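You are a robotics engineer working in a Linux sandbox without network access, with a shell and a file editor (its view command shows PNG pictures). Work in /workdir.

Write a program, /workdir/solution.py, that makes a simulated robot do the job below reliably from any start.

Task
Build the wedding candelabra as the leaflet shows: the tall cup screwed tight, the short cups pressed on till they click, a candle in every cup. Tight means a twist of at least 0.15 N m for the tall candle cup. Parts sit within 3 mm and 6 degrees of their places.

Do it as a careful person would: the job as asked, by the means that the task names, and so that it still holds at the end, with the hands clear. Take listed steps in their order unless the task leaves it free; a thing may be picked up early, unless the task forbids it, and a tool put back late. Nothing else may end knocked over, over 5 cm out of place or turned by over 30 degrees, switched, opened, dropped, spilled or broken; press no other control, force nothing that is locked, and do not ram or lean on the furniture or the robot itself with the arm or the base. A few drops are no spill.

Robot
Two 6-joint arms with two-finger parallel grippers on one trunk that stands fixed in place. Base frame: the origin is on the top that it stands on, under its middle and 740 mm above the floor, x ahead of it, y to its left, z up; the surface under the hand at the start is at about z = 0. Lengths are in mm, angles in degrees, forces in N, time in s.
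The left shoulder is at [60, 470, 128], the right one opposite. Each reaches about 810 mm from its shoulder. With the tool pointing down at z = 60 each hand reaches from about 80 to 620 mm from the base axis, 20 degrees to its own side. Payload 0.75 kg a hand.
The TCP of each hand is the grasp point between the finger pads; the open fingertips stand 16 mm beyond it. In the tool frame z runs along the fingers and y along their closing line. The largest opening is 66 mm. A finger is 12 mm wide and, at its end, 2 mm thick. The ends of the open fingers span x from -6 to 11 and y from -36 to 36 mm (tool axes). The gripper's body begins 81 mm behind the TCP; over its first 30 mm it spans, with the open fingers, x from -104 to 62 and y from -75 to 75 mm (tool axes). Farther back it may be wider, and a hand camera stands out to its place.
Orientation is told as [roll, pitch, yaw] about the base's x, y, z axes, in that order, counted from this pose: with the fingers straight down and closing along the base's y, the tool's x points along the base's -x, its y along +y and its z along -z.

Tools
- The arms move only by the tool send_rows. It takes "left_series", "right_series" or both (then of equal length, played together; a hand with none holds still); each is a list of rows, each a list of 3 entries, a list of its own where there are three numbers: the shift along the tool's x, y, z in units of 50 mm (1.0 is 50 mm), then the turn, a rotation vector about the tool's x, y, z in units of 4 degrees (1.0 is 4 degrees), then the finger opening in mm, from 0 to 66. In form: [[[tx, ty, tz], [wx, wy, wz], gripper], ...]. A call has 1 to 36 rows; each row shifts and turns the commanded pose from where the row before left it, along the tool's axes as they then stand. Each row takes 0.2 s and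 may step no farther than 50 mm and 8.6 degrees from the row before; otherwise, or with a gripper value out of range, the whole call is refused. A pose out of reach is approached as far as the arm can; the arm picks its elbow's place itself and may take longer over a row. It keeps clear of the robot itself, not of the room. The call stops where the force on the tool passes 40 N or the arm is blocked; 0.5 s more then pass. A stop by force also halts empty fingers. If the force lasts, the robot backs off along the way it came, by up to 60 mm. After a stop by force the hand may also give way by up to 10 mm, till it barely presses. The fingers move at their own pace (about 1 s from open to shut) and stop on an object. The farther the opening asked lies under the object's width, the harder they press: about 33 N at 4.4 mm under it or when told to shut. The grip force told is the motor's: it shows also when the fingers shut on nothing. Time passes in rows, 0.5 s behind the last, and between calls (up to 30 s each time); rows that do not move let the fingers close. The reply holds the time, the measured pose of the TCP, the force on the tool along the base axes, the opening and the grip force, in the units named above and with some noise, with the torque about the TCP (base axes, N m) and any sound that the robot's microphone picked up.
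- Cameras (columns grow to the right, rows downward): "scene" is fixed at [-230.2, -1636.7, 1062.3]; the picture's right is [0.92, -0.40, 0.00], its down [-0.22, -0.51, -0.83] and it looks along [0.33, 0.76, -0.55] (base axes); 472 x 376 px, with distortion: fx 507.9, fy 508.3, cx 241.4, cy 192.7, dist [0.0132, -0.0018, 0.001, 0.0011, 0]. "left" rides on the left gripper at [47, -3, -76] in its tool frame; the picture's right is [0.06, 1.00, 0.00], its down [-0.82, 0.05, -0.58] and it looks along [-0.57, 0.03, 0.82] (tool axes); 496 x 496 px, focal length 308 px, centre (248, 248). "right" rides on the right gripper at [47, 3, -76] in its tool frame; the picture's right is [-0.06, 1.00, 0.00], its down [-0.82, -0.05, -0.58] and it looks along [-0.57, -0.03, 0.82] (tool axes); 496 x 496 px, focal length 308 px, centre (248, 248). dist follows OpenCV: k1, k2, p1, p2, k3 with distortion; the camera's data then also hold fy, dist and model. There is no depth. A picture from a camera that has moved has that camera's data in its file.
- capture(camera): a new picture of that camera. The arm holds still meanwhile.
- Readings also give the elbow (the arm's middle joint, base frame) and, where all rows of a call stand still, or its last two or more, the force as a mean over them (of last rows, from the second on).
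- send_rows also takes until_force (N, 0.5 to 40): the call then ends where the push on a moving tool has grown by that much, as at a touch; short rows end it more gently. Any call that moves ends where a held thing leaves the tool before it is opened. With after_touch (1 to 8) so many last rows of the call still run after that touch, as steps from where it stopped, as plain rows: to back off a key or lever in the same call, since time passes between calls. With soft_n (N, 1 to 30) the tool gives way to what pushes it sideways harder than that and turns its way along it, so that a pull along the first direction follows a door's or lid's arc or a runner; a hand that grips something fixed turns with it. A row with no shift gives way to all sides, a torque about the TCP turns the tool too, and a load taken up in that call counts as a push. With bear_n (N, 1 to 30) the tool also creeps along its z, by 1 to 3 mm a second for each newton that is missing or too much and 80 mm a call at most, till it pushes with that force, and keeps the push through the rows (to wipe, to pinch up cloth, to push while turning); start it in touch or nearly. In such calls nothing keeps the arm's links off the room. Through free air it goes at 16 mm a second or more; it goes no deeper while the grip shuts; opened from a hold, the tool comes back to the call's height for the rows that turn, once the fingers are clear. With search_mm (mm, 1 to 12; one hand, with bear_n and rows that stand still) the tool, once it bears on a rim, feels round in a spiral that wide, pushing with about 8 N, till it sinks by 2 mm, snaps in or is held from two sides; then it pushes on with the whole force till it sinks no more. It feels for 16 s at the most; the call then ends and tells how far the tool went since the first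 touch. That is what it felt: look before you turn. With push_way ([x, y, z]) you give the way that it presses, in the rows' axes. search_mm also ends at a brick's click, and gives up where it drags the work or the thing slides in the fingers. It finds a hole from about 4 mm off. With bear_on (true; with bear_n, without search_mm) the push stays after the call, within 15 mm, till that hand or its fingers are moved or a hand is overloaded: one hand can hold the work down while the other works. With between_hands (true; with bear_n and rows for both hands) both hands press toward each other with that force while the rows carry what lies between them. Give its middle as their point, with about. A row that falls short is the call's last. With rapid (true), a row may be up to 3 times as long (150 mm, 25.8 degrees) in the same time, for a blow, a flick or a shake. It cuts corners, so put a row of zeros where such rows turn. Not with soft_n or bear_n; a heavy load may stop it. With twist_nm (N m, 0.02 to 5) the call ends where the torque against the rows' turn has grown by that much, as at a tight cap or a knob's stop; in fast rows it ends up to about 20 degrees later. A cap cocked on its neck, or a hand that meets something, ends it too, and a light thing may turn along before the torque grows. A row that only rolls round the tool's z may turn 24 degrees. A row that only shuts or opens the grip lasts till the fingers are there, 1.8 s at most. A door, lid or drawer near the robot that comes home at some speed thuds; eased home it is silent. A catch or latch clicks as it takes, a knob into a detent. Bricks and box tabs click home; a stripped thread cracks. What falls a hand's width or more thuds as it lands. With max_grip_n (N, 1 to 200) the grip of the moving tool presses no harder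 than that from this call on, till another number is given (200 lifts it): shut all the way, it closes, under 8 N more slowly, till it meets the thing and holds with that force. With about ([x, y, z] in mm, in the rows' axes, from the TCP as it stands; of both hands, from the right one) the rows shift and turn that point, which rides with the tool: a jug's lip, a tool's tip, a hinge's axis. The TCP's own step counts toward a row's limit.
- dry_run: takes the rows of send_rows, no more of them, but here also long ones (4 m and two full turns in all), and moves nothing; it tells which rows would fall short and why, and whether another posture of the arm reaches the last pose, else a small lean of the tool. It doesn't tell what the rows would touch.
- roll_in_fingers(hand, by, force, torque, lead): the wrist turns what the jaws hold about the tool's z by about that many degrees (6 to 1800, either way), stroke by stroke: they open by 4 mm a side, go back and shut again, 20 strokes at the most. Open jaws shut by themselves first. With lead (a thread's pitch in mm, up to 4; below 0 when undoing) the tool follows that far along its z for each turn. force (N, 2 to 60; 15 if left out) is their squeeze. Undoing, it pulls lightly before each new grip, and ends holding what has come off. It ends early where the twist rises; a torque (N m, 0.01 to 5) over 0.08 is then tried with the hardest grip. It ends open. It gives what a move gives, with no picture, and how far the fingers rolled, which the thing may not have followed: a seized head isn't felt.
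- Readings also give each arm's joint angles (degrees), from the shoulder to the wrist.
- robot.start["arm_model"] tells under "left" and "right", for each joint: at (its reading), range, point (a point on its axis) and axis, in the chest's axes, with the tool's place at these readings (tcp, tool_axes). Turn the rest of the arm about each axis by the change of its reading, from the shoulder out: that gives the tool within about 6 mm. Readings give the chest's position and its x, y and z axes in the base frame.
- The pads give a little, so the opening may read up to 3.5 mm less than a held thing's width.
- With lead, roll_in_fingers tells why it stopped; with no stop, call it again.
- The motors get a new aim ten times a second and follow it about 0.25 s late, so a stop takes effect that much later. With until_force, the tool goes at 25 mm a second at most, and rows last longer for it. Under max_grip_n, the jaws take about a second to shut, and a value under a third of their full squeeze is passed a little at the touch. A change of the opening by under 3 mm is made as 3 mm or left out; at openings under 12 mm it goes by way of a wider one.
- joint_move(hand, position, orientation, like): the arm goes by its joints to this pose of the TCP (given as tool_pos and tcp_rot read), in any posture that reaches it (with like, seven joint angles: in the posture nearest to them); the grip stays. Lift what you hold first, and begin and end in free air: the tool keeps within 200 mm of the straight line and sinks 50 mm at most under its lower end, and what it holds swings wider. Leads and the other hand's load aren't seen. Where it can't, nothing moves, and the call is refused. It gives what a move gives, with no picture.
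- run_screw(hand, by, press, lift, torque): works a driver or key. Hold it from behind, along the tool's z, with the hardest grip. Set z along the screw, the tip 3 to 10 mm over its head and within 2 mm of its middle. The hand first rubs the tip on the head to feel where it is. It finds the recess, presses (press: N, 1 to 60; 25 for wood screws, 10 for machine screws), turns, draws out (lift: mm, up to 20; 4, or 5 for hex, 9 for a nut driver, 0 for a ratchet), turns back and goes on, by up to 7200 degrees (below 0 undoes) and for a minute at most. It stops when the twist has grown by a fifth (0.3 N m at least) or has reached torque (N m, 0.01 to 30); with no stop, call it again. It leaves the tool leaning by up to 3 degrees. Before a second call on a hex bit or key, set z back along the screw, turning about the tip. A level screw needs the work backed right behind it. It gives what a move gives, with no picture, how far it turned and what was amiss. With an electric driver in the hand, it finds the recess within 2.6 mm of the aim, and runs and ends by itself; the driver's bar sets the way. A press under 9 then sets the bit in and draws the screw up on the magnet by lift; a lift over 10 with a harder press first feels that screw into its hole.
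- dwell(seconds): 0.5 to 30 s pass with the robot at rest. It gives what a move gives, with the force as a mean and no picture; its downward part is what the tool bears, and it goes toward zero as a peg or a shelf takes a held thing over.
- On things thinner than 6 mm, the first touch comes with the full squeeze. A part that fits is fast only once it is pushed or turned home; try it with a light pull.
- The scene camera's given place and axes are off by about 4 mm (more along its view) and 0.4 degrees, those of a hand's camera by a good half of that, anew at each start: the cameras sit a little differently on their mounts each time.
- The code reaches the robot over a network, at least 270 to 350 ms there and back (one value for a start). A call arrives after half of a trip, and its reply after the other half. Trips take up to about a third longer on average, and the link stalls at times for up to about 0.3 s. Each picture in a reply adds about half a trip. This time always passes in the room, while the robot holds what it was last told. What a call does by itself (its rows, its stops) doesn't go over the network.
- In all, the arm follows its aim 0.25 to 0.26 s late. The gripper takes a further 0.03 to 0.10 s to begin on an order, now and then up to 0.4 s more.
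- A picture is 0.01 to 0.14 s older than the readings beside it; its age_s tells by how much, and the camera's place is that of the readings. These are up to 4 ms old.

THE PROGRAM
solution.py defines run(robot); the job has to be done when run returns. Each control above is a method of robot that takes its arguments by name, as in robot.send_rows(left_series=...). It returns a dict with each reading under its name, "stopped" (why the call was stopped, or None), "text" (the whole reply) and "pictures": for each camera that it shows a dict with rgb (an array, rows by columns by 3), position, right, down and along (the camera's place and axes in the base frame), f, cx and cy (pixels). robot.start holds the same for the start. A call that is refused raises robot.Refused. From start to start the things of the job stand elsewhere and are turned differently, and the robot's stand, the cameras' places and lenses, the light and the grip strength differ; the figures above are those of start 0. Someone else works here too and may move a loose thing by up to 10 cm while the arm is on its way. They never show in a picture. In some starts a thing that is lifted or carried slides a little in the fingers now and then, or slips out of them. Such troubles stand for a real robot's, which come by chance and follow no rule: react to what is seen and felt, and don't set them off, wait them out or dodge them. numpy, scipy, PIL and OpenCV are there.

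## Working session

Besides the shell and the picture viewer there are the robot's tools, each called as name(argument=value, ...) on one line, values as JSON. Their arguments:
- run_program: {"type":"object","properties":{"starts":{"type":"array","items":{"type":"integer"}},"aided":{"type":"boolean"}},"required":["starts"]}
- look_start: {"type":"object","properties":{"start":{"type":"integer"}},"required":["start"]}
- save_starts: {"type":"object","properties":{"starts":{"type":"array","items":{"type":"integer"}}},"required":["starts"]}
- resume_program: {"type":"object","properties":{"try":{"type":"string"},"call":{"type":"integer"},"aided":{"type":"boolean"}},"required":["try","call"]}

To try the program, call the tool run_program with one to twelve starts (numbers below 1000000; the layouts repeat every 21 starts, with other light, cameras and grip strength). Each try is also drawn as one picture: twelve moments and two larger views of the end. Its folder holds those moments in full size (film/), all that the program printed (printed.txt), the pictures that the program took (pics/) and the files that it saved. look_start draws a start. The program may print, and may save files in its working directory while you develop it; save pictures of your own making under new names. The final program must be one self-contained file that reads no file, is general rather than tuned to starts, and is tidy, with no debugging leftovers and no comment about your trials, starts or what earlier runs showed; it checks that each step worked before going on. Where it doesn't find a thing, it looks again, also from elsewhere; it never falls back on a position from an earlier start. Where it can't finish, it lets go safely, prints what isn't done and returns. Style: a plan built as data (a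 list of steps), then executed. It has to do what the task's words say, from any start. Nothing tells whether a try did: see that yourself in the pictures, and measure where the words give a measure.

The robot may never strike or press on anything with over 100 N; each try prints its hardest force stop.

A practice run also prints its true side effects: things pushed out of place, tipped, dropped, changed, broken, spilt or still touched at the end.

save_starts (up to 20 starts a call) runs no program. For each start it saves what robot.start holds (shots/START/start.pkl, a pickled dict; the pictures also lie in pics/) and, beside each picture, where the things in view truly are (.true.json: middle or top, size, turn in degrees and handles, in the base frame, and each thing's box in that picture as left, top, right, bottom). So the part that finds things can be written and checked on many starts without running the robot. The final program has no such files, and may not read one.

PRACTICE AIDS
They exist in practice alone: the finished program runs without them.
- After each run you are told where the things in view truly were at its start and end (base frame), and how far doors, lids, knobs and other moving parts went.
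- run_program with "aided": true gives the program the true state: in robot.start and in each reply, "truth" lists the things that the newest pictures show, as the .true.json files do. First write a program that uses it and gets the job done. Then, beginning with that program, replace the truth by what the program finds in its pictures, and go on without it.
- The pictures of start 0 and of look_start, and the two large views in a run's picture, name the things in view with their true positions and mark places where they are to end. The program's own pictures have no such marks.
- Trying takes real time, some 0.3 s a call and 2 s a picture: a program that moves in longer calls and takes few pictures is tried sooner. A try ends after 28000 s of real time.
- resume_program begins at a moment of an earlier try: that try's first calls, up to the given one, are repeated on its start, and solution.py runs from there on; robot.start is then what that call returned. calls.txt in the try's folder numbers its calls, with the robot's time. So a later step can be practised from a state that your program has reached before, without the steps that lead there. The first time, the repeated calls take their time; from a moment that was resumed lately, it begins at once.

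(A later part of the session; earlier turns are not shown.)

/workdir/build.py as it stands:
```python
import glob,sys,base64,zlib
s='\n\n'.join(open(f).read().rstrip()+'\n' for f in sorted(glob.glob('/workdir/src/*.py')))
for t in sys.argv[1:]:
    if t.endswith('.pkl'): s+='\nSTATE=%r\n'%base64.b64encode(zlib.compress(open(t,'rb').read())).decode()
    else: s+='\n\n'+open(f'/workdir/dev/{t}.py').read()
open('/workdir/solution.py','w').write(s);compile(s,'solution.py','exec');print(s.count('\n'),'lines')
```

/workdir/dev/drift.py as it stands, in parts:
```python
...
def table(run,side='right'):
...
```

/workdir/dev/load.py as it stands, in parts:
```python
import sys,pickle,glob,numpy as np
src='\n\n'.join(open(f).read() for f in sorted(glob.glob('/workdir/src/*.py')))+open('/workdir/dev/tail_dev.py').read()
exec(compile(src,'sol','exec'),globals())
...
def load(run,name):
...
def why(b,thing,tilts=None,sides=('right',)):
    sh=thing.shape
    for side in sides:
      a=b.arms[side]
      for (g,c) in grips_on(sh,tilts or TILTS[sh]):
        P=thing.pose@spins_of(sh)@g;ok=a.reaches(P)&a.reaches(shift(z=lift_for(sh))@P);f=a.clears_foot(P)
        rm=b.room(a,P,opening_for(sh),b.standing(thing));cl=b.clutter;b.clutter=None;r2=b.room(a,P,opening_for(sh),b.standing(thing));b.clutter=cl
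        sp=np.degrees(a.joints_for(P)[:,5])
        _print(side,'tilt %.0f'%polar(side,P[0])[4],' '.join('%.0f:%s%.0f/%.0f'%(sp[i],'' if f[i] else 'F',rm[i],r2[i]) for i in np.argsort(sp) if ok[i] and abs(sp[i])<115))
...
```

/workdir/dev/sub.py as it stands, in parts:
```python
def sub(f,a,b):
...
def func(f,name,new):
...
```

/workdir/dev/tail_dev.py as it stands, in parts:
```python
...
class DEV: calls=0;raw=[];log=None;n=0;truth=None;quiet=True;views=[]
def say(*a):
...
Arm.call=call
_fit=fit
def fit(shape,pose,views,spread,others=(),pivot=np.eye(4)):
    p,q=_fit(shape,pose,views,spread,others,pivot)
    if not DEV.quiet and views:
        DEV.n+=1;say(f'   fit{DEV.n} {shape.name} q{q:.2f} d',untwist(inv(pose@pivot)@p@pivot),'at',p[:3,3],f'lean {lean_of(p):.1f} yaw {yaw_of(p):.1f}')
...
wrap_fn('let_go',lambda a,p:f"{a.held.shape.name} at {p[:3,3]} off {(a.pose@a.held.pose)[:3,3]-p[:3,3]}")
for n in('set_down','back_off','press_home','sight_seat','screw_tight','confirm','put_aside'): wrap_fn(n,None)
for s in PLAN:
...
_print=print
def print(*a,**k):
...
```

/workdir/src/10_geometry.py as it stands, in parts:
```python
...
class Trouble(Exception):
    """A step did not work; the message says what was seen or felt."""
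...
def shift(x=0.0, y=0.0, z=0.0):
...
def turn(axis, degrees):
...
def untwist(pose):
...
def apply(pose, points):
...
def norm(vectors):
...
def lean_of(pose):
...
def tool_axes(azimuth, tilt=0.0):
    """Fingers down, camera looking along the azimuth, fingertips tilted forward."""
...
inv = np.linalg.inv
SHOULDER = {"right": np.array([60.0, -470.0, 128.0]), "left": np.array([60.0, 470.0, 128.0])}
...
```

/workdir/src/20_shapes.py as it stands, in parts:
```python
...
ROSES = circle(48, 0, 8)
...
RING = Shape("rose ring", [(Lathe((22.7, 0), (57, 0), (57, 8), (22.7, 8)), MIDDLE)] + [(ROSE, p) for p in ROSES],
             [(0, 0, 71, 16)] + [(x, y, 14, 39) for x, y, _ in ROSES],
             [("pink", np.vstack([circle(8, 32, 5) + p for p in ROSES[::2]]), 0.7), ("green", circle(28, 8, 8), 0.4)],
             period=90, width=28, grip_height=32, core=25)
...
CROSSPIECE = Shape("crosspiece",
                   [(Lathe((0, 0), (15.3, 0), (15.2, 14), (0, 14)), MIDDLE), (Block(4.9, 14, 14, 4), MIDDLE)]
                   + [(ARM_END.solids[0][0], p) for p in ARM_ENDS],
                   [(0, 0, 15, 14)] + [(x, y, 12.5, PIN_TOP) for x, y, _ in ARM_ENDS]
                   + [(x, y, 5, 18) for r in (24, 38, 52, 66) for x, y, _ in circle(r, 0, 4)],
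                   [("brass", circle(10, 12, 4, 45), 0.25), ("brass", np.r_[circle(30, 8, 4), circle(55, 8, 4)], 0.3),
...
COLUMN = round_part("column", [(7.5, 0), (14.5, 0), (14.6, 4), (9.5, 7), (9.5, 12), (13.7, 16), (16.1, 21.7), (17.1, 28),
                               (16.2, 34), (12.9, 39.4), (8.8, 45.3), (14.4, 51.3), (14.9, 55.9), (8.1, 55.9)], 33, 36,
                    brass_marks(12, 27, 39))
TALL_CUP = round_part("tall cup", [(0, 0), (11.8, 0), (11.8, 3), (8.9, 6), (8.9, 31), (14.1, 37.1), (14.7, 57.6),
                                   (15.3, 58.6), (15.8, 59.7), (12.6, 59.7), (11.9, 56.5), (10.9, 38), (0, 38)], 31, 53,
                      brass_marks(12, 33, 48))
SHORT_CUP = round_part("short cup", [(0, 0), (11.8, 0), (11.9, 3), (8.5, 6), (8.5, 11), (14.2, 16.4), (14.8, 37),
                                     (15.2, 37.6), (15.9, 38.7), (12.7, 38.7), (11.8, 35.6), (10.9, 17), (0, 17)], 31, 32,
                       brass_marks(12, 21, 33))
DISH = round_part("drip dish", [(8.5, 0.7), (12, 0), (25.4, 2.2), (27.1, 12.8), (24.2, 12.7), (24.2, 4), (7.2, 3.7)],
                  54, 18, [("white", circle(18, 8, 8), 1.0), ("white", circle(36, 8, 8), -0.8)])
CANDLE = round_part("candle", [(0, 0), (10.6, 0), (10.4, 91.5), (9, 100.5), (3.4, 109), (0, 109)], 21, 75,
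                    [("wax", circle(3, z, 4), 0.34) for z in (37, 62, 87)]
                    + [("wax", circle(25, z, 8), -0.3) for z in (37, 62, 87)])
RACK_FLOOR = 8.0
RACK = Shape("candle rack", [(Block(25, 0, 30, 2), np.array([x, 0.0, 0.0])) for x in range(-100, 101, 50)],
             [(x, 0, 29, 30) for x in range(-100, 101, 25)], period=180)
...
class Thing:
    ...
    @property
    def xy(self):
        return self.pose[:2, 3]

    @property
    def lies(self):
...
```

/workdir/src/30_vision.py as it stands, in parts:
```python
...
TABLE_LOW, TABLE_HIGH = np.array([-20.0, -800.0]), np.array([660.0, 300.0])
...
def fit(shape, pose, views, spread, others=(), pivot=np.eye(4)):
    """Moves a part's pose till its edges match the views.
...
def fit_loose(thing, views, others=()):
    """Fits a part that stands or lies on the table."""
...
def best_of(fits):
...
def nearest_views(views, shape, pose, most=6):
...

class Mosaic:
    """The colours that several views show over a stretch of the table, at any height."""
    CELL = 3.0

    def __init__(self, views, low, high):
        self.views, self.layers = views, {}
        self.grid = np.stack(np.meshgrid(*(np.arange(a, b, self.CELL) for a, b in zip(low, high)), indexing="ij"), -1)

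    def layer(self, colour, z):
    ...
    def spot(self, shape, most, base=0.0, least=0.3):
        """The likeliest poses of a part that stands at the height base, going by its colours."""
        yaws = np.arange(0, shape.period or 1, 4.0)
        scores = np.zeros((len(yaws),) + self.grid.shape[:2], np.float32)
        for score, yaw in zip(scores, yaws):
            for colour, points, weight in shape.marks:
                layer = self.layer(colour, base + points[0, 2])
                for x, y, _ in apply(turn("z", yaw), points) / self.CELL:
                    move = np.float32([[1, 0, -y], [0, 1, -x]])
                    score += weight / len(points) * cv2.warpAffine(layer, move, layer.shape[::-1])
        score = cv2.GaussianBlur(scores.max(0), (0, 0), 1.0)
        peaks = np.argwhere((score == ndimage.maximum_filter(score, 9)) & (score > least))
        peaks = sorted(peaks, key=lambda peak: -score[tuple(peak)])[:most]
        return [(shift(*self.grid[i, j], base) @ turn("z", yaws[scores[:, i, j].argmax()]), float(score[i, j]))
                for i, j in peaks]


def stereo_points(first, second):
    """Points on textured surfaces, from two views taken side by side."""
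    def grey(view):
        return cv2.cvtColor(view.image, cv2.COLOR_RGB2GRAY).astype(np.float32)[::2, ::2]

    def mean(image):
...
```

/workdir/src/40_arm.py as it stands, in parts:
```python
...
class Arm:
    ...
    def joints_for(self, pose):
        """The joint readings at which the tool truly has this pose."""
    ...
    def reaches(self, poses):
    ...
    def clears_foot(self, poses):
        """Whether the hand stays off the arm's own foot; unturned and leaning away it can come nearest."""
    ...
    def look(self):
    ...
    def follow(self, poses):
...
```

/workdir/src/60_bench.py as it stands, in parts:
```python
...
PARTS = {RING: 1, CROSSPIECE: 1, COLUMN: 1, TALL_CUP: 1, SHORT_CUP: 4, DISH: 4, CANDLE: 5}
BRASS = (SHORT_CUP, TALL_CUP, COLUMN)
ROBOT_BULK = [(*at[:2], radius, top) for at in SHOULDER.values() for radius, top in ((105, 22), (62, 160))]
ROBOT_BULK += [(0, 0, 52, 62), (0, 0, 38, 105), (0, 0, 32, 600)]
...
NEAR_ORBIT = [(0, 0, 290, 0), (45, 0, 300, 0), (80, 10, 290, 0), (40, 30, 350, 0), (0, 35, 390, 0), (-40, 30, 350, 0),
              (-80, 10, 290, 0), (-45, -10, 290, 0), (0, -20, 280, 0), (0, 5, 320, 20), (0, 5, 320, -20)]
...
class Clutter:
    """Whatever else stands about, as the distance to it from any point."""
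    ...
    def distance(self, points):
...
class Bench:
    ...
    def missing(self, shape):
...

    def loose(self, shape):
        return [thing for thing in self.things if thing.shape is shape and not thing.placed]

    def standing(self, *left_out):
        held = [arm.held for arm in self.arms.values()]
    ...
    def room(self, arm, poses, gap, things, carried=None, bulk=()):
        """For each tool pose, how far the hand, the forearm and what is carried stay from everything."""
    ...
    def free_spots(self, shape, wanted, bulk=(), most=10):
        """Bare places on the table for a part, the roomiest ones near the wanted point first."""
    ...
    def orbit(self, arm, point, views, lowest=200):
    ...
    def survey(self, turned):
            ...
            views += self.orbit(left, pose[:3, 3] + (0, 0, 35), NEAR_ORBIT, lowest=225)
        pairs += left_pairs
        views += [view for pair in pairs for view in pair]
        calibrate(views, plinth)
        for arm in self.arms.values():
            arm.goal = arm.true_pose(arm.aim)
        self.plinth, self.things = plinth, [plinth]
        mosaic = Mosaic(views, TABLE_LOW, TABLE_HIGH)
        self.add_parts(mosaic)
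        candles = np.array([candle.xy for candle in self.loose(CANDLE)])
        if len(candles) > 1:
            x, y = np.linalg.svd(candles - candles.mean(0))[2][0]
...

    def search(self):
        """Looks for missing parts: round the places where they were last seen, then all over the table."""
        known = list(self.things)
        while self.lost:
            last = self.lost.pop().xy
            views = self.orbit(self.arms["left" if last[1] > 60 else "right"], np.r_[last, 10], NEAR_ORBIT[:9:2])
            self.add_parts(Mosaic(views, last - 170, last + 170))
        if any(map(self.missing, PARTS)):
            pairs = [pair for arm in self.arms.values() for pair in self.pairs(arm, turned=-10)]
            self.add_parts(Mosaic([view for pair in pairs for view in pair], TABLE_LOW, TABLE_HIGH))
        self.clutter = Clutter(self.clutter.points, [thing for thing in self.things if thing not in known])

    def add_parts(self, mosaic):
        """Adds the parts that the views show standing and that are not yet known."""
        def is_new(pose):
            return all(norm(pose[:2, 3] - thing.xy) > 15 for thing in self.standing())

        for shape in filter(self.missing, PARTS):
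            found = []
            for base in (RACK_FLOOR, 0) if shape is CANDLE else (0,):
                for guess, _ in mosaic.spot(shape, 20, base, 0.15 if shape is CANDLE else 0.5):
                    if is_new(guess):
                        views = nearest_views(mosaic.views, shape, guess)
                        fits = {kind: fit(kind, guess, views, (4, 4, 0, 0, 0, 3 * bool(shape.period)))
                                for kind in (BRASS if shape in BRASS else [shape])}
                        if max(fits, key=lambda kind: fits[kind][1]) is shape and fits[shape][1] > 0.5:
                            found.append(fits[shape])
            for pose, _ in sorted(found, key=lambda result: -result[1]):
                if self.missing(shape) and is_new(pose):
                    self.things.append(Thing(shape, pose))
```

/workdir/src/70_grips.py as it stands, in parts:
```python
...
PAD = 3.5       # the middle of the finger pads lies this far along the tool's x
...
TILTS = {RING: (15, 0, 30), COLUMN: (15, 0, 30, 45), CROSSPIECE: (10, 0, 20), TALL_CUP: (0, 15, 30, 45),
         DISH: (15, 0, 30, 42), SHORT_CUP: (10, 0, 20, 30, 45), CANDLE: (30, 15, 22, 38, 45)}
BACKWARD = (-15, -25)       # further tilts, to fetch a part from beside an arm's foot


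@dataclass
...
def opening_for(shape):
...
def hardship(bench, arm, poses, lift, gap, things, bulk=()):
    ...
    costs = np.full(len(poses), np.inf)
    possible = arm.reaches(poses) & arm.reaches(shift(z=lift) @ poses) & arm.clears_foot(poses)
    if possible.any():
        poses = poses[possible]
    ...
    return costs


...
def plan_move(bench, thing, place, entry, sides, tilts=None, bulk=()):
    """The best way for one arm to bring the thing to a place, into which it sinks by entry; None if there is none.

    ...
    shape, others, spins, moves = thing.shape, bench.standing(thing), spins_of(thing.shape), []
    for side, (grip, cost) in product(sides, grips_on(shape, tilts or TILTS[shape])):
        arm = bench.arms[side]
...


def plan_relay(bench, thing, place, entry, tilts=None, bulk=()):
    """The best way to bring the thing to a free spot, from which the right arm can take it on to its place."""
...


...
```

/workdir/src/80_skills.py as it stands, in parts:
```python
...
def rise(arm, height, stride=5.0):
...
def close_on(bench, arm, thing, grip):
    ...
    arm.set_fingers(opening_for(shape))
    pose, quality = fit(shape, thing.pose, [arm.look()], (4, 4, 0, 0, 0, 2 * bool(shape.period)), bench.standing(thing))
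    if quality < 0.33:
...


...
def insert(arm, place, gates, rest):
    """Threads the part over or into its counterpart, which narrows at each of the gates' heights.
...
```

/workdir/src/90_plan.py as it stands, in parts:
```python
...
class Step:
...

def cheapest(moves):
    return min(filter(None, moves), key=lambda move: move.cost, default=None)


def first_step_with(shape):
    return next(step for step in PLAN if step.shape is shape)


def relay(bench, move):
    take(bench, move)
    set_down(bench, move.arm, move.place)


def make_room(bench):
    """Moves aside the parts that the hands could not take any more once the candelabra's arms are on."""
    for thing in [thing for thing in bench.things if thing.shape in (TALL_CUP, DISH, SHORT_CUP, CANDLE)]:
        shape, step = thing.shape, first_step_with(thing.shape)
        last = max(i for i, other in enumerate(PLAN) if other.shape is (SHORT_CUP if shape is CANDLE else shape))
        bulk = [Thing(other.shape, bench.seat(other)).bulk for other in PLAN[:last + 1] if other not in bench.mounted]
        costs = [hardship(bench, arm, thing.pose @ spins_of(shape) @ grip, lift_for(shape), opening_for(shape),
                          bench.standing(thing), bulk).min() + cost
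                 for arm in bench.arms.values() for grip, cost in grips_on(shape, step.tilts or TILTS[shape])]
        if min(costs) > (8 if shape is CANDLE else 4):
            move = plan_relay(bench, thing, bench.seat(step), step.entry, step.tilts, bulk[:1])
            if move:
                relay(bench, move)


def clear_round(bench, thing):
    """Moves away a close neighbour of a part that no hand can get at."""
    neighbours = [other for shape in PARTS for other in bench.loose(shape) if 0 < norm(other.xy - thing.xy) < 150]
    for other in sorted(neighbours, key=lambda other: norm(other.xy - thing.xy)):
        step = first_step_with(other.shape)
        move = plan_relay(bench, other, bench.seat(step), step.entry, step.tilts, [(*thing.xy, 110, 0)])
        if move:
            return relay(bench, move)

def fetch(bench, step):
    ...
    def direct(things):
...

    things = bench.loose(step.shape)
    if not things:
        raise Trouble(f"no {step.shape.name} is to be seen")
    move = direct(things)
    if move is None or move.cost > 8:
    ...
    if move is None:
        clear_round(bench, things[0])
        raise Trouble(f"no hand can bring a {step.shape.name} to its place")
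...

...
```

```bash
cd /workdir && python3 - <<'E'
import sys;sys.path.insert(0,'/workdir/dev')
from sub import *
sub('20','''    def xy(self):
        return self.pose[:2, 3]
''','''    def xy(self):
        """Where its middle is."""
        return apply(self.pose, (0, 0, self.shape.height / 2))[:2]
''')
func('60','search','''
    def search(self):
        """Looks for missing parts: round the places where they were last seen, then all over the table."""
        def look_round_at(xy):
            views = self.orbit(self.arms["left" if xy[1] > 60 else "right"], np.r_[xy, 10], NEAR_ORBIT[:9:2])
            self.add_parts(Mosaic(views, xy - 190, xy + 190))

        known = list(self.things)
        while self.lost:
            look_round_at(self.lost.pop().xy)
        if any(map(self.missing, PARTS)):
            pairs = [pair for arm in self.arms.values() for pair in self.pairs(arm, turned=-10)]
            for thing in self.add_parts(Mosaic([view for pair in pairs for view in pair], TABLE_LOW, TABLE_HIGH))[:4]:
                if self.missing(thing.shape):
                    look_round_at(thing.xy)
        self.clutter = Clutter(self.clutter.points, [thing for thing in self.things if thing not in known])
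''')
func('60','add_parts','''
    def add_parts(self, mosaic):
        """Adds the missing parts that the views show, standing or else lying; returns those that leave doubt."""
        def is_new(xy):
            return all(norm(xy - thing.xy) > 15 for thing in self.standing() if thing.shape is not RACK)

        doubtful = []
        for shape, lying in [(shape, False) for shape in PARTS] + [(shape, True) for shape in SLENDER]:
            guesses = mosaic.guesses(shape, lying) if self.missing(shape) else []
            found = [identify(shape, guess, lying, mosaic.views) for guess in guesses if is_new(guess[:2, 3])]
            for thing, quality in sorted(found, key=lambda result: -result[1]):
                if thing.shape is shape and self.missing(shape) and is_new(thing.xy):
                    if quality > (0.45 if shape is RING else 0.6):
                        self.things.append(thing)
                    elif quality > 0.35:
                        doubtful.append((thing, quality))
        return [thing for thing, _ in sorted(doubtful, key=lambda result: -result[1])]
''')
sub('60','''BRASS = (SHORT_CUP, TALL_CUP, COLUMN)
''','')
sub('20','''RACK_FLOOR = 8.0
''','''BRASS = (COLUMN, TALL_CUP, SHORT_CUP)
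SLENDER = BRASS + (CANDLE,)     # these can fall over
RACK_FLOOR = 8.0
''')
sub('30','''class Mosaic:''','''def identify(shape, guess, lying, views):
    """The part of this shape, or of one of its colour, that best fits the views near a pose; and how well it does."""
    views, found = nearest_views(views, shape, guess), []
    for kind in BRASS if shape in BRASS else [shape]:
        starts = guess @ turn("z", np.arange(0, 360, 30)) @ kind.on_side if lying else [guess]
        pose, quality = best_of(fit_loose(Thing(kind, start), views) for start in starts)
        found.append((Thing(kind, pose), quality))
    return best_of(found)


class Mosaic:''')
sub('30','''                for i, j in peaks]
''','''                for i, j in peaks]

    def guesses(self, shape, lying):
        """Poses at which a loose part may be."""
        bases = (RACK_FLOOR, 0) if shape is CANDLE and not lying else (0,)
        least = 0.15 if shape is CANDLE else 0.55
        return [pose for base in bases for pose, _ in self.spot(shape.toppled if lying else shape, 20, base, least)]
''')
sub('80','''fit(shape, thing.pose, [arm.look()], (4, 4, 0, 0, 0, 2 * bool(shape.period)), bench.standing(thing))''','''fit_loose(thing, [arm.look()], bench.standing(thing))''')
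sub('70','''BACKWARD = (-15, -25)       # further tilts, to fetch a part from beside an arm's foot
''','''BACKWARD = (-15, -25)       # further tilts, to fetch a part from beside an arm's foot
RIGHTING = (52, 45, 60, -45, -52)       # tilts at which a part can be taken when it lies, and set on its foot
''')
func('70','grips_on','''
def grips_on(thing, tilts):
    """Tool poses in the part's frame, each with a cost. A part that lies is held nearer the fingertips."""
    shape = thing.shape
    if shape is RING:
        holds = [turn("z", rose) @ shift(ROSES[0, 0]) @ turn("z", yaw) for rose in (0, 45) for yaw in (90, 270)]
    else:
        holds = [turn("z", 45 * (shape is CROSSPIECE))]
    in_fingers = shift(0 if shape is TALL_CUP else -PAD, 0, 0.65 * shape.width - 26 if thing.lies else 0)
    return [(hold @ shift(z=shape.grip_height) @ tool_axes(0, tilt) @ in_fingers, ((abs(tilt) - tilts[0]) / 22) ** 2)
            for hold in holds for tilt in tilts]
''')
sub('70','product(sides, grips_on(shape, tilts or TILTS[shape]))','product(sides, grips_on(thing, tilts or TILTS[shape]))')
sub('90','grips_on(shape, step.tilts or TILTS[shape])','grips_on(thing, step.tilts or TILTS[shape])')
sub('70','''    possible = arm.reaches(poses) & arm.reaches(shift(z=lift) @ poses) & arm.clears_foot(poses)
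''','''    level = abs(poses[:, 2, 1]) < 0.15
    possible = level & arm.reaches(poses) & arm.reaches(shift(z=lift) @ poses) & arm.clears_foot(poses)
''')
E
sed -i 's/grips_on(sh,tilts/grips_on(thing,tilts/' dev/load.py
grep -n "abs(tilt) - tilts" src/70*; cat > dev/right.py <<'E'
import sys,time;sys.path.insert(0,'/workdir/dev')
from load import *
from load import _print,_fit
rng=np.random.default_rng(1);import collections
for run in sys.argv[1:]:
    b=load(run,'2');res=[]
    for t in [t for s in (TALL_CUP,SHORT_CUP,CANDLE) for t in b.loose(s)[:2]]:
        src=t.pose
        for k in range(4):
            for _ in range(99):
                t.pose=shift(*(src[:2,3]+rng.normal(0,60,2)))@turn('z',rng.uniform(0,360))@t.shape.on_side
                B=np.vstack([o.bulk for o in b.standing(t)]+[ROBOT_BULK]);mine=t.bulk
                if (norm(mine[:,None,:2]-B[:,:2])-B[:,2]-mine[:,2:3]).min()>0 and b.clutter.distance(np.c_[mine[:,:2],10+0*mine[:,0]]).min()>15 and mine[:,0].min()>0: break
            t0=time.time();spots=list(b.free_spots(t.shape,t.xy,most=8))
            m=cheapest(plan_move(b,t,s,0,SHOULDER,RIGHTING) for s in spots)
            if m: r='ok %2.0f c%.0f'%(90-np.degrees(np.arccos(-m.grip[0,2])) if 0 else np.degrees(np.arcsin(m.grip[0,2])),m.cost)
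            else:
                m=cheapest(plan_move(b,t,s@turn('z',y)@t.shape.on_side,0,SHOULDER,(90,)) for s in spots[:3] for y in (0,90,180,270))
                r='TWO' if m else 'NONE'
            res.append(r[:2]);_print(run,t.shape.name,t.xy,'%.0f'%np.degrees(np.arctan2(t.pose[1,2],t.pose[0,2])),r,'%.1fs'%(time.time()-t0),flush=True)
        t.pose=src
    _print(collections.Counter(res))
E
(python3 dev/right.py 029_start{8,10} > /tmp/q1 2>&1 &) ; python3 dev/right.py 029_start{21,22} | cut -c5-; sleep 8; grep -a "Counter\|NONE\|TWO" /tmp/q1
```

```text
39:    return [(hold @ shift(z=shape.grip_height) @ tool_axes(0, tilt) @ in_fingers, ((abs(tilt) - tilts[0]) / 22) ** 2)
start21 tall cup [  85.0 -629.5] -166 ok 45 c5 0.1s
start21 tall cup [  23.2 -641.0] 109 NONE 0.1s
start21 tall cup [ 103.3 -628.8] 145 NONE 0.1s
start21 tall cup [  20.5 -646.6] -90 ok 45 c5 0.2s
start21 short cup [ 371.5 -458.4] -7 NONE 0.1s
start21 short cup [ 225.3 -649.3] -165 ok 45 c9 0.2s
start21 short cup [ 362.7 -523.2] -11 ok 45 c11 0.2s
start21 short cup [ 427.8 -566.8] 165 NONE 0.1s
start21 short cup [162.3 -26.1] -53 ok -45 c7 0.4s
start21 short cup [111.3 -36.9] -58 ok -45 c6 0.6s
start21 short cup [146.4 -26.9] -89 TWO 0.1s
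start21 short cup [121.9   3.0] -114 TWO 0.3s
start21 candle [ 341.9 -190.2] 174 ok 52 c6 1.0s
start21 candle [ 487.3 -193.8] 76 NONE 0.1s
start21 candle [ 292.8 -168.4] 132 ok -45 c3 0.7s
start21 candle [ 430.2 -256.1] -30 NONE 0.1s
start21 candle [375.5 -18.2] 48 NONE 0.2s
start21 candle [371.5 -55.6] 106 NONE 0.1s
start21 candle [550.7  15.6] -143 NONE 0.1s
start21 candle [373.5 -99.9] 95 NONE 0.1s
ter({'NO': 10, 'ok': 8, 'TW': 2})
start22 tall cup [ 102.7 -276.5] 56 TWO 0.3s
start22 tall cup [ 120.4 -281.3] 29 ok 45 c5 0.2s
start22 tall cup [ 164.7 -324.2] 167 ok 45 c5 0.3s
start22 tall cup [ 128.6 -269.3] 8 ok 45 c5 0.3s
start22 short cup [ 336.2 -306.8] 33 TWO 0.3s
start22 short cup [ 326.1 -341.6] 122 ok 45 c8 0.3s
start22 short cup [ 389.7 -347.3] 122 TWO 0.5s
start22 short cup [ 333.1 -381.6] -26 ok 45 c8 0.3s
start22 short cup [ 72.6 -68.9] -119 ok -45 c5 0.9s
start22 short cup [  59.1 -135.5] -128 ok -52 c6 0.7s
start22 short cup [ 81.0 -87.5] -12 ok 60 c9 0.5s
start22 short cup [107.9 -69.4] -137 ok -45 c5 0.9s
start22 candle [348.0  39.8] 77 NONE 0.1s
start22 candle [477.1  56.2] -105 NONE 0.1s
start22 candle [468.2  11.6] 94 NONE 0.1s
start22 candle [506.4 141.8] -98 NONE 0.1s
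start22 candle [358.0 186.8] -101 TWO 0.3s
start22 candle [343.1 210.5] 32 TWO 0.3s
start22 candle [483.9  97.9] 79 NONE 0.1s
start22 candle [369.2 158.5] 85 NONE 0.1s
ter({'ok': 9, 'NO': 6, 'TW': 5})
029_start8 tall cup [ 499.7 -546.0] 52 NONE 0.1s
029_start8 short cup [274.0 -28.1] -90 TWO 0.4s
029_start8 short cup [304.4  65.0] -7 TWO 0.2s
029_start8 short cup [120.7  20.7] -165 NONE 0.2s
029_start8 short cup [258.0 146.8] -11 NONE 0.1s
029_start8 short cup [242.4 129.7] -58 NONE 0.2s
029_start8 candle [434.5 114.7] -114 NONE 0.1s
029_start8 candle [480.1 132.8] -29 NONE 0.1s
029_start8 candle [493.0 131.6] 143 NONE 0.1s
029_start8 candle [ 421.5 -111.5] -85 NONE 0.1s
029_start8 candle [ 493.9 -188.7] -15 NONE 0.1s
Counter({'NO': 9, 'ok': 9, 'TW': 2})
029_start10 tall cup [ 195.8 -521.9] 95 NONE 0.1s
029_start10 short cup [ 102.7 -252.5] 56 TWO 0.3s
029_start10 short cup [ 120.4 -257.3] 29 TWO 0.3s
029_start10 short cup [ 128.6 -245.3] 8 TWO 0.3s
029_start10 short cup [ 145.9 -143.3] 33 TWO 0.3s
029_start10 short cup [ 135.8 -178.1] 122 TWO 0.3s
029_start10 short cup [ 199.3 -183.8] 122 NONE 0.2s
029_start10 candle [508.3 199.8] 100 NONE 0.1s
029_start10 candle [377.3 189.7] 132 NONE 0.1s
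029_start10 candle [406.8 168.7] 98 NONE 0.1s
029_start10 candle [398.7 136.6] 96 NONE 0.1s
029_start10 candle [411.2  78.6] 77 NONE 0.1s
029_start10 candle [405.4  23.4] -115 NONE 0.1s
029_start10 candle [430.2  32.0] 104 NONE 0.1s
Counter({'NO': 9, 'ok': 6, 'TW': 5})
```

```bash
cd /workdir && cat > dev/slides.py <<'E'
import sys,re,glob
for d in sorted(glob.glob(f'/workdir/runs/{sys.argv[1]}_start*'),key=lambda s:int(s.split('start')[1])):
    L=open(d+'/log.txt',errors='ignore').read().split('\n');out=[];n=0;k=0;i=0
    while i<len(L):
        l=L[i]
        if l.startswith('>> take'): n+=1;k=0
        if ' look ' in l and i+14<len(L) and all(x.startswith('   fit') for x in L[i+1:i+15]):
            F=L[i+1:i+15];q=[float(re.search(r' q(\d\.\d\d)',x)[1]) for x in F];k+=1
            if len({re.search(r'fit\d+ (.*?) q',x)[1] for x in F})==1 and q[-1]>q[0]+.08:
                z=[float(re.search(r'at \[(.*?)\]',x)[1].split()[2]) for x in (F[0],F[-1])]
                out.append('%s#%d/%d dz%.0f q%.2f>%.2f'%(re.search(r'fit\d+ (.*?) q',F[0])[1][:5],n,k,z[1]-z[0],q[0],q[-1]))
            i+=14
        if 'left the tool' in l and l.startswith('!!'): out.append('SLIP#%d'%n)
        i+=1
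    print(d[-8:],n,'lifts',*out,sep=' | ')
E
python3 dev/slides.py 029; ls runs | cut -c1-3 | uniq -c | tail -12 | tr '\n' ' '
```

```text
9_start8 | 18 | lifts | rose #1/4 dz0 q0.52>0.65 | candl#14/1 dz-1 q0.77>0.92 | candl#15/1 dz-1 q0.74>0.92 | candl#16/1 dz-0 q0.85>0.93 | candl#16/4 dz-2 q0.68>0.78 | candl#18/1 dz-2 q0.70>0.81
_start10 | 21 | lifts | rose #1/1 dz-1 q0.48>0.57 | rose #1/3 dz-2 q0.53>0.75 | SLIP#5 | candl#21/4 dz0 q0.80>0.91
_start11 | 23 | lifts | rose #1/2 dz-0 q0.53>0.72 | candl#18/1 dz-3 q0.75>0.90 | candl#22/3 dz0 q0.85>0.93 | candl#23/3 dz-5 q0.70>0.81
_start12 | 21 | lifts | rose #1/2 dz-2 q0.38>0.52 | rose #1/3 dz0 q0.44>0.71 | cross#5/3 dz1 q0.76>0.89 | tall #6/3 dz0 q0.73>0.81 | drip #9/1 dz-1 q0.59>0.70 | candl#16/3 dz1 q0.75>0.84 | candl#18/1 dz-4 q0.74>0.84 | candl#19/1 dz-15 q0.65>0.88 | candl#20/3 dz-0 q0.78>0.88
_start14 | 23 | lifts | rose #1/1 dz-2 q0.44>0.61 | rose #1/3 dz-2 q0.60>0.75 | drip #9/4 dz-1 q0.56>0.79
_start16 | 20 | lifts | rose #1/2 dz-2 q0.47>0.58 | candl#16/2 dz-1 q0.71>0.82 | candl#19/4 dz-0 q0.69>0.86 | candl#20/2 dz0 q0.71>0.81
_start17 | 21 | lifts | rose #1/1 dz-2 q0.47>0.66 | rose #1/3 dz-1 q0.74>0.86 | candl#19/1 dz-1 q0.67>0.90 | candl#20/1 dz-0 q0.65>0.85 | candl#21/1 dz-1 q0.80>0.89
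_start18 | 19 | lifts | rose #1/2 dz-0 q0.56>0.66 | cross#4/2 dz1 q0.82>0.91 | candl#14/1 dz-0 q0.85>0.94
_start21 | 7 | lifts | rose #1/1 dz-0 q0.45>0.61 | SLIP#7
_start22 | 23 | lifts | rose #1/1 dz-2 q0.48>0.63 | rose #1/2 dz-2 q0.65>0.82 | rose #1/3 dz-2 q0.66>0.87 | rose #1/4 dz-0 q0.60>0.75 | cross#6/1 dz1 q0.77>0.93 | candl#21/1 dz1 q0.67>0.77 | candl#23/4 dz0 q0.70>0.84
_start23 | 21 | lifts | drip #10/2 dz2 q0.47>0.72 | candl#16/1 dz-8 q0.73>0.94 | candl#17/1 dz-1 q0.84>0.92 | candl#19/1 dz0 q0.81>0.93
_start24 | 19 | lifts | candl#19/3 dz-0 q0.77>0.86
      1 018       8 019       1 020       1 021       8 022      12 023       1 024       1 025       1 026       1 027       1 028      12 029 
```

```bash
cd /workdir && python3 - <<'E'
import sys;sys.path.insert(0,'/workdir/dev')
from sub import *
sub('70','''    return [(hold @ shift(z=shape.grip_height) @ tool_axes(0, tilt) @ in_fingers, ((abs(tilt) - tilts[0]) / 22) ** 2)
            for hold in holds for tilt in tilts]''','''    return [(hold @ shift(z=shape.grip_height) @ tool_axes(0, tilt) @ in_fingers,
             0 if thing.lies else ((tilt - tilts[0]) / 22) ** 2) for hold in holds for tilt in tilts]''')
E
cat > dev/right2.py <<'E'
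import sys,time;sys.path.insert(0,'/workdir/dev')
from load import *
from load import _print,_fit
rng=np.random.default_rng(1);import collections
C=collections.Counter()
for run in sys.argv[1:]:
    b=load(run,'2')
    for t in [t for s in (TALL_CUP,SHORT_CUP,CANDLE) for t in b.loose(s)[:2]]:
        src=t.pose
        for k in range(4):
            for _ in range(99):
                t.pose=shift(*(src[:2,3]+rng.normal(0,60,2)))@turn('z',rng.uniform(0,360))@t.shape.on_side
                B=np.vstack([o.bulk for o in b.standing(t)]+[ROBOT_BULK]);mine=t.bulk
                if (norm(mine[:,None,:2]-B[:,:2])-B[:,2]-mine[:,2:3]).min()>0 and b.clutter.distance(np.c_[mine[:,:2],10+0*mine[:,0]]).min()>15 and mine[:,0].min()>0: break
            r=[]
            for side,a in b.arms.items():
                T=[tl for tl in range(40,141,10)];s=''
                for tl in T+[-x for x in T]:
                    g=grips_on(t,(tl,))[0][0];P=t.pose@turn('z',[0,180])@g;P=P[P[:,2,2]<0]
                    ok=a.reaches(P)&a.reaches(shift(z=40)@P);sp=abs(np.degrees(a.joints_for(P)[:,5]))
                    s+=(' ' if tl==-40 else '')+('.' if not ok.any() else 's' if sp[0]>115 else 'f' if not a.clears_foot(P)[0] else 'x' if b.room(a,P,opening_for(t.shape),b.standing(t))[0]<1.5 else 'O')
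                r.append(s)
            _print(run[4:],t.shape.name[:5],t.xy,'%4.0f'%np.degrees(np.arctan2(t.pose[1,2],t.pose[0,2])),*r,sep=' | ')
        t.pose=src
E
python3 dev/right2.py 029_start{21,22}
```

```text
start21 | tall  | [  85.0 -629.5] | -166 | xOOOfffsss. ..sssfffOOx | ........... ...........
start21 | tall  | [  23.2 -641.0] |  109 | ....ss..... ....ffOOOOx | ........... ...........
start21 | tall  | [ 103.3 -628.8] |  145 | ....fss.... ....fffOOOx | ........... ...........
start21 | tall  | [  20.5 -646.6] |  -90 | xOOOOOOf... ........... | ........... ...........
start21 | short | [ 371.5 -458.4] |   -7 | xxxOxxxx... ........... | ........... ...........
start21 | short | [ 225.3 -649.3] | -165 | xOOOOOsss.. .ssOOOOOOOx | ........... ...........
start21 | short | [ 362.7 -523.2] |  -11 | xOOOOOOO... ........... | ........... ...........
start21 | short | [ 427.8 -566.8] |  165 | ........... ...OOOOOOxx | ........... ...........
start21 | short | [162.3 -26.1] |  -53 | xOOOsssssss sOOOOOOOOOx | ....OOOOOOs .......ssOx
start21 | short | [111.3 -36.9] |  -58 | xOOssssss.s sOOOOOxxxxx | ....OOOxxxs .......ssxx
start21 | short | [146.4 -26.9] |  -89 | ..s........ ..OOOOOOOO. | ....OOOOO.. ...........
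start21 | short | [121.9   3.0] | -114 | ..s........ ..xxxOOOx.. | ..xxxOOOOOs .....sssxxx
start21 | candl | [ 341.9 -190.2] |  174 | xOOOOssssss ssOOOxxxxxx | ........... ...........
start21 | candl | [ 487.3 -193.8] |   76 | ...xxxxxxxx ...sssssxxx | ........... ...........
start21 | candl | [ 292.8 -168.4] |  132 | xOOOOOOOsss ssssOxxxxxx | xss........ OOO........
start21 | candl | [ 430.2 -256.1] |  -30 | xxxxxxxxxxs ssssssxxxxx | ........... ...........
start21 | candl | [375.5 -18.2] |   48 | .....xxxO.. ........... | xxxxxx..... xxxxxx.....
start21 | candl | [371.5 -55.6] |  106 | ...xxxxxxxx ...ssssxxxx | .s......... .xOxx......
start21 | candl | [550.7  15.6] | -143 | ........... .xx........ | ........... ...........
start21 | candl | [373.5 -99.9] |   95 | ..xxxxxxxxs ..ssssssxxx | xsss....... xxxx.......
start22 | tall  | [ 102.7 -276.5] |   56 | xxOOOOOOf.. .......sf.. | ........... ...........
start22 | tall  | [ 120.4 -281.3] |   29 | xOOOOOOffs. .....ssfOO. | ........... ...........
start22 | tall  | [ 164.7 -324.2] |  167 | xOOfffsss.. .sssfffOOOx | ........... ...........
start22 | tall  | [ 128.6 -269.3] |    8 | xOOOOOOOss. ...sssOOOOx | ........... ...........
start22 | short | [ 336.2 -306.8] |   33 | xxxxOOOO... ........... | ........... ...........
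start22 | short | [ 326.1 -341.6] |  122 | xOOOOOOssss ssssOOOOOOx | ........... ...........
start22 | short | [ 389.7 -347.3] |  122 | xxOOOOOssss sssOOOOOOOx | ........... ...........
start22 | short | [ 333.1 -381.6] |  -26 | xOOOOOOOOss ....sssOOOx | ........... ...........
start22 | short | [ 72.6 -68.9] | -119 | xOOss...... sOOOxxxxxxx | .....xxxxxx ......sssxx
start22 | short | [  59.1 -135.5] | -128 | xOOOsss.... ssOOOOOOOxx | .......OOOO .......ssxx
start22 | short | [ 81.0 -87.5] |  -12 | xxOOOOOssss sssOOOxxxxx | ...OOOxxxxx ...OOOxxxxx
start22 | short | [107.9 -69.4] | -137 | xOOOssss... sOOOOOOOOxx | ....OOOOOxx ....sssOOxx
start22 | candl | [348.0  39.8] |   77 | ......xxxxx .........sx | xxxxsssss.. sxxxxxxxx..
start22 | candl | [477.1  56.2] | -105 | xss........ xxx........ | ......xxxxx ......sxxxx
start22 | candl | [468.2  11.6] |   94 | ........xxx ........sxx | xxsss...... xxxxx......
start22 | candl | [506.4 141.8] |  -98 | ........... ........... | .....xxxxxx ....ssxxxxx
start22 | candl | [358.0 186.8] | -101 | s.......... xx......... | xxxxxOxxxss ssssssxxxxx
start22 | candl | [343.1 210.5] |   32 | ........... ........... | xxxxxOOOOss sssssOOOOOx
start22 | candl | [483.9  97.9] |   79 | ..........x ..........s | xxxxxss.... xxxxxxx....
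start22 | candl | [369.2 158.5] |   85 | ..........x .........ss | xxxxsssssss sxxxxxxxxxx
```

```bash
cd /workdir && python3 - <<'E'
import sys;sys.path.insert(0,'/workdir/dev')
from sub import *
sub('70','''RIGHTING = (52, 45, 60, -45, -52)       # tilts at which a part can be taken when it lies, and set on its foot
''','''# tilts from the axis of a part that lies: to set it on its foot, and to lay it elsewhere
RIGHTING = (45, 52, 60, -45, -52)
ACROSS = tuple(sign * tilt for sign in (1, -1) for tilt in range(50, 131, 16))
''')
func('70','grips_on','''
def grips_on(thing, tilts):
    """Tool poses in the part's frame, each with a cost."""
    def grip(hold, tilt):
        return hold @ shift(z=shape.grip_height) @ tool_axes(0, tilt) @ shift(0 if shape is TALL_CUP else -PAD)

    def off_table(tilt):
        """How far the fingers have to stay back from a part that lies."""
        angle = np.radians(tilt)
        return 16 - (shape.width / 2 - 2.5 - 8 * abs(np.cos(angle))) / abs(np.sin(angle))

    shape = thing.shape
    if thing.lies:
        return [(grip(np.eye(4), tilt) @ shift(z=-off_table(tilt)), 0) for tilt in tilts]
    if shape is RING:
        holds = [turn("z", rose) @ shift(ROSES[0, 0]) @ turn("z", yaw) for rose in (0, 45) for yaw in (90, 270)]
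    else:
        holds = [turn("z", 45 * (shape is CROSSPIECE))]
    return [(grip(hold, tilt), ((tilt - tilts[0]) / 22) ** 2) for hold in holds for tilt in tilts]
''')
func('70','plan_relay','''
def cheapest(moves):
    return min(filter(None, moves), key=lambda move: move.cost, default=None)


def plan_via(bench, thing, stops, tilts, onward):
    """The best move to one of the stops, counting the further move that onward() finds from there."""
    source, moves = thing.pose, []
    for stop in stops:
        first = plan_move(bench, thing, stop, 0, SHOULDER, tilts)
        thing.pose = stop
        second = first and onward()
        thing.pose = source
        if second:
            first.cost += second.cost
            moves.append(first)
    return cheapest(moves)


def plan_relay(bench, thing, place, entry, tilts=None, bulk=()):
    """The best way to bring the thing to a free spot, from which the right arm can take it on to its place."""
    far_left = thing.xy[1] > bench.plinth.xy[1] + 90
    spots = bench.free_spots(thing.shape, (210, -30) if far_left else (270, bench.plinth.xy[1] - 200), bulk)
    return plan_via(bench, thing, spots, TILTS[thing.shape] + BACKWARD,
                    lambda: plan_move(bench, thing, place, entry, ["right"], tilts, bulk))


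def plan_righting(bench, thing):
    """The best way to set a part that lies on its foot; failing that, to lay it so that this can be done."""
    def righting():
        return cheapest(plan_move(bench, thing, spot, 0, SHOULDER, RIGHTING) for spot in spots)

    spots = [spot for y in (-560, -200, 100) for spot in bench.free_spots(thing.shape, (280, y), most=4)]
    stops = [spot @ turn("z", yaw) @ thing.shape.on_side for spot in spots[::2] for yaw in range(0, 360, 90)]
    return righting() or plan_via(bench, thing, stops, ACROSS, righting)
''')
func('90','cheapest','')
sub('90','''def make_room(bench):''','''def stand_up(bench, thing):
    """Sets a part that has fallen over on its foot again, if a hand can get at it."""
    for _ in range(2):
        move = thing.lies and plan_righting(bench, thing)
        if move:
            relay(bench, move)


def make_room(bench):''')
sub('90','''    for thing in [thing for thing in bench.things if thing.shape in (TALL_CUP, DISH, SHORT_CUP, CANDLE)]:
''','''    for thing in [thing for shape in (TALL_CUP, SHORT_CUP, DISH, CANDLE) for thing in bench.loose(shape)]:
''')
sub('60','''    def loose(self, shape):
        return [thing for thing in self.things if thing.shape is shape and not thing.placed]
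''','''    def loose(self, shape):
        """The parts of a kind that stand ready on the table."""
        return [thing for thing in self.things if thing.shape is shape and not thing.placed and not thing.lies]
''')
sub('90','''    things = bench.loose(step.shape)
    if not things:
        raise Trouble(f"no {step.shape.name} is to be seen")
''','''    for thing in bench.standing():
        stand_up(bench, thing)
    things = bench.loose(step.shape)
    if not things:
        raise Trouble(f"no {step.shape.name} is to be had")
''')
E
cat > dev/right.py <<'E'
import sys,time;sys.path.insert(0,'/workdir/dev')
from load import *
from load import _print,_fit
rng=np.random.default_rng(1);import collections
C=collections.Counter()
for run in sys.argv[1:]:
    b0=load(run,'2')
    for shape,state in ((TALL_CUP,'2'),(SHORT_CUP,'7'),(CANDLE,'15')):
      b=load(run,state);t=b.loose(shape)[0]
      for src in [x.pose for x in b0.loose(shape)[:3]]:
        for k in range(3):
            for _ in range(99):
                t.pose=shift(*(src[:2,3]+rng.normal(0,60,2)))@turn('z',rng.uniform(0,360))@t.shape.on_side
                B=np.vstack([o.bulk for o in b.standing(t)]+[ROBOT_BULK]);mine=t.bulk
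                if (norm(mine[:,None,:2]-B[:,:2])-B[:,2]-mine[:,2:3]).min()>0 and b.clutter.distance(np.c_[mine[:,:2],10+0*mine[:,0]]).min()>15 and mine[:,0].min()>0: break
            t0=time.time();m=plan_righting(b,t)
            r='NONE' if not m else 'TWO' if lean_of(m.place)>45 else 'ok'
            C[shape.name,r]+=1
            if r=='NONE':_print(run,t.shape.name,t.xy,'%.0f'%np.degrees(np.arctan2(t.pose[1,2],t.pose[0,2])),r,'%.1fs'%(time.time()-t0),flush=True)
_print(sorted(C.items()))
E
(python3 dev/right.py 029_start{8,10,11} > /tmp/q1 2>&1 &) ; time python3 dev/right.py 029_start{12,22,23} ; sleep 18; cat /tmp/q1
```

```text
029_start12 short cup [ 24.0 110.2] -90 NONE 0.8s
029_start12 short cup [ 227.0 -492.3] -58 NONE 0.7s
029_start12 candle [403.9   5.4] -85 NONE 1.1s
029_start12 candle [434.6 -53.9] -30 NONE 0.9s
029_start22 short cup [ 197.3 -122.5] 140 NONE 1.4s
029_start22 short cup [ 85.4 -89.7] 142 NONE 1.5s
029_start22 short cup [141.6 -12.2] -4 NONE 1.7s
029_start22 candle [558.1 106.6] 61 NONE 0.5s
029_start23 short cup [ 327.2 -437.1] -102 NONE 1.1s
029_start23 candle [626.5 191.7] 75 NONE 0.4s
029_start23 candle [408.3   5.3] 128 NONE 0.6s
029_start23 candle [423.0  26.1] 78 NONE 0.9s
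029_start23 candle [420.9 186.1] 82 NONE 0.9s
[(('candle', 'NONE'), 7), (('candle', 'TWO'), 12), (('candle', 'ok'), 8), (('short cup', 'NONE'), 6), (('short cup', 'TWO'), 6), (('short cup', 'ok'), 15), (('tall cup', 'TWO'), 2), (('tall cup', 'ok'), 7)]
029_start8 short cup [ 129.2 -200.2] -58 NONE 1.0s
029_start8 short cup [ 139.8 -160.3] -114 NONE 0.8s
029_start8 candle [480.1 132.8] -29 NONE 0.6s
029_start8 candle [ 509.3 -108.6] 76 NONE 0.7s
029_start8 candle [ 399.8 -124.4] 141 NONE 1.1s
029_start10 short cup [  89.5 -342.4] 159 NONE 0.4s
029_start10 candle [340.2 217.0] 8 NONE 1.0s
029_start10 candle [508.3 199.8] 100 NONE 1.0s
029_start10 candle [422.6  20.0] 98 NONE 1.0s
029_start10 candle [411.2  78.6] 77 NONE 1.1s
029_start11 short cup [130.5 -81.9] 98 NONE 0.9s
029_start11 short cup [  87.1 -148.2] -39 NONE 1.2s
029_start11 candle [445.8 245.5] -168 NONE 1.0s
029_start11 candle [389.4 237.1] 170 NONE 0.9s
029_start11 candle [384.2  44.8] 85 NONE 1.2s
[(('candle', 'NONE'), 10), (('candle', 'TWO'), 8), (('candle', 'ok'), 9), (('short cup', 'NONE'), 5), (('short cup', 'TWO'), 5), (('short cup', 'ok'), 17), (('tall cup', 'TWO'), 3), (('tall cup', 'ok'), 6)]
real	5m1.458s
user	4m57.552s
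sys	0m1.724s
```

```bash
cd /workdir && python3 - <<'E'
import sys;sys.path.insert(0,'/workdir/dev')
from sub import *
sub('90','''    things = bench.loose(step.shape)
    if not things:
        raise Trouble(f"no {step.shape.name} is to be had")
    move = direct(things)
''','''    left = [thing for thing in bench.things if thing.shape is step.shape and not thing.placed]
    if not left:
        raise Trouble(f"no {step.shape.name} is to be seen")
    things = bench.loose(step.shape)
    move = direct(things)
''')
sub('90','clear_round(bench, things[0])','clear_round(bench, left[0])')
sub('dev/tail_dev.py','''_fit=fit
def fit(shape,pose,views,spread,others=(),pivot=np.eye(4)):
    p,q=_fit(shape,pose,views,spread,others,pivot)
    if not DEV.quiet and views:''','''_identify,_sight_held=identify,sight_held
def identify(shape,guess,lying,views):
    quiet,DEV.quiet=DEV.quiet,True;t,q=_identify(shape,guess,lying,views);DEV.quiet=quiet
    if not quiet and q>.35:
        say('   identify',shape.name,'lying' if lying else '','->',t.shape.name,'q%.2f'%q,t.xy,'lean %.0f'%lean_of(t.pose))
        if q>.5: fit(t.shape,t.pose,nearest_views(views,shape,guess),(0,)*6)
    return t,q
def sight_held(arm):
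    quiet,DEV.quiet=DEV.quiet,True;before=arm.held.pose
    try: v=_sight_held(arm)
    finally: DEV.quiet=quiet
    if not quiet:
        d=untwist(arm.held.pose@inv(before));v0=arm.look.__func__
        say(f'#{DEV.calls} held',arm.held.shape.name,'moved',d,'SLID' if norm(d[:3])>4 or norm(d[3:])>4 else '','q',' '.join('%.2f'%q for q in (DEV.qs[-14],DEV.qs[-1])))
    return v
DEV.qs=[]
_fit=fit
def fit(shape,pose,views,spread,others=(),pivot=np.eye(4)):
    p,q=_fit(shape,pose,views,spread,others,pivot);DEV.qs.append(q)
    if not DEV.quiet and views:''')
sub('dev/tail_dev.py',"d=untwist(arm.held.pose@inv(before));v0=arm.look.__func__","d=untwist(arm.held.pose@inv(before))")
sub('dev/tail_dev.py',"'confirm','put_aside')","'confirm','put_aside')")
E
cat > dev/tail_drop.py <<'E'
DROPS={'column':[1],'tall cup':[1],'short cup':[2,5],'candle':[2,6]};COUNT={};_take=take
def take(b,m):
    lying=m.thing.lies;_take(b,m);a=m.arm;n=m.thing.shape.name
    if lying: return
    COUNT[n]=COUNT.get(n,0)+1
    if COUNT[n] in DROPS.get(n,()):
        r=np.random.default_rng(DEV.calls);rise(a,12)
        for _ in range(50):
            c=shift(*a.goal[:3,3]);az=turn('z',r.uniform(0,360));P=[shift(*(az[:3,0]*10*k))@c@az@turn('y',-6*k)@inv(az)@inv(c)@a.goal for k in range(1,7)]
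            if a.reaches(np.array(P)).all() and b.room(a,np.array(P),a.gap+15,b.standing(),a.held).min()>4: break
        else: say('no drop');return
        say('FORCED DROP',n);a.follow(P[:4]);a.opening=m.thing.shape.width+15
        try: a.follow(P[4:]+[P[-1]]*2)
        finally: a.opening=0
        raise Trouble('forced drop')
E
python3 build.py tail_dev tail_all tail_drop; cat dev/dig.py
```

```text
1986 lines
import sys,glob,re,os
for d in sorted(glob.glob(f'/workdir/runs/{sys.argv[1]}_start*'),key=lambda s:int(s.split('start')[1])):
    f=d+'/log.txt'
    if not os.path.exists(f): print(d,'no log');continue
    L=open(f).read().split('\n');st=[l for l in L if l.startswith('== state')]
    print('--',os.path.basename(d),[l for l in L if l.startswith('survey')][:1],st[-1:] ,'takes',sum(l.startswith('>> take') for l in L))
    last=None
    for i,l in enumerate(L):
        if l.startswith('!!') or re.match(r'\w*(Error|Trouble|Refused)',l.split('.')[-1] if ':' in l and l.startswith(('solution','__main__')) else l) or ('heard' in l and 'snap' not in l):
            if l!=last: print('   ',i+1,l.strip()[:200])
            last=l
```

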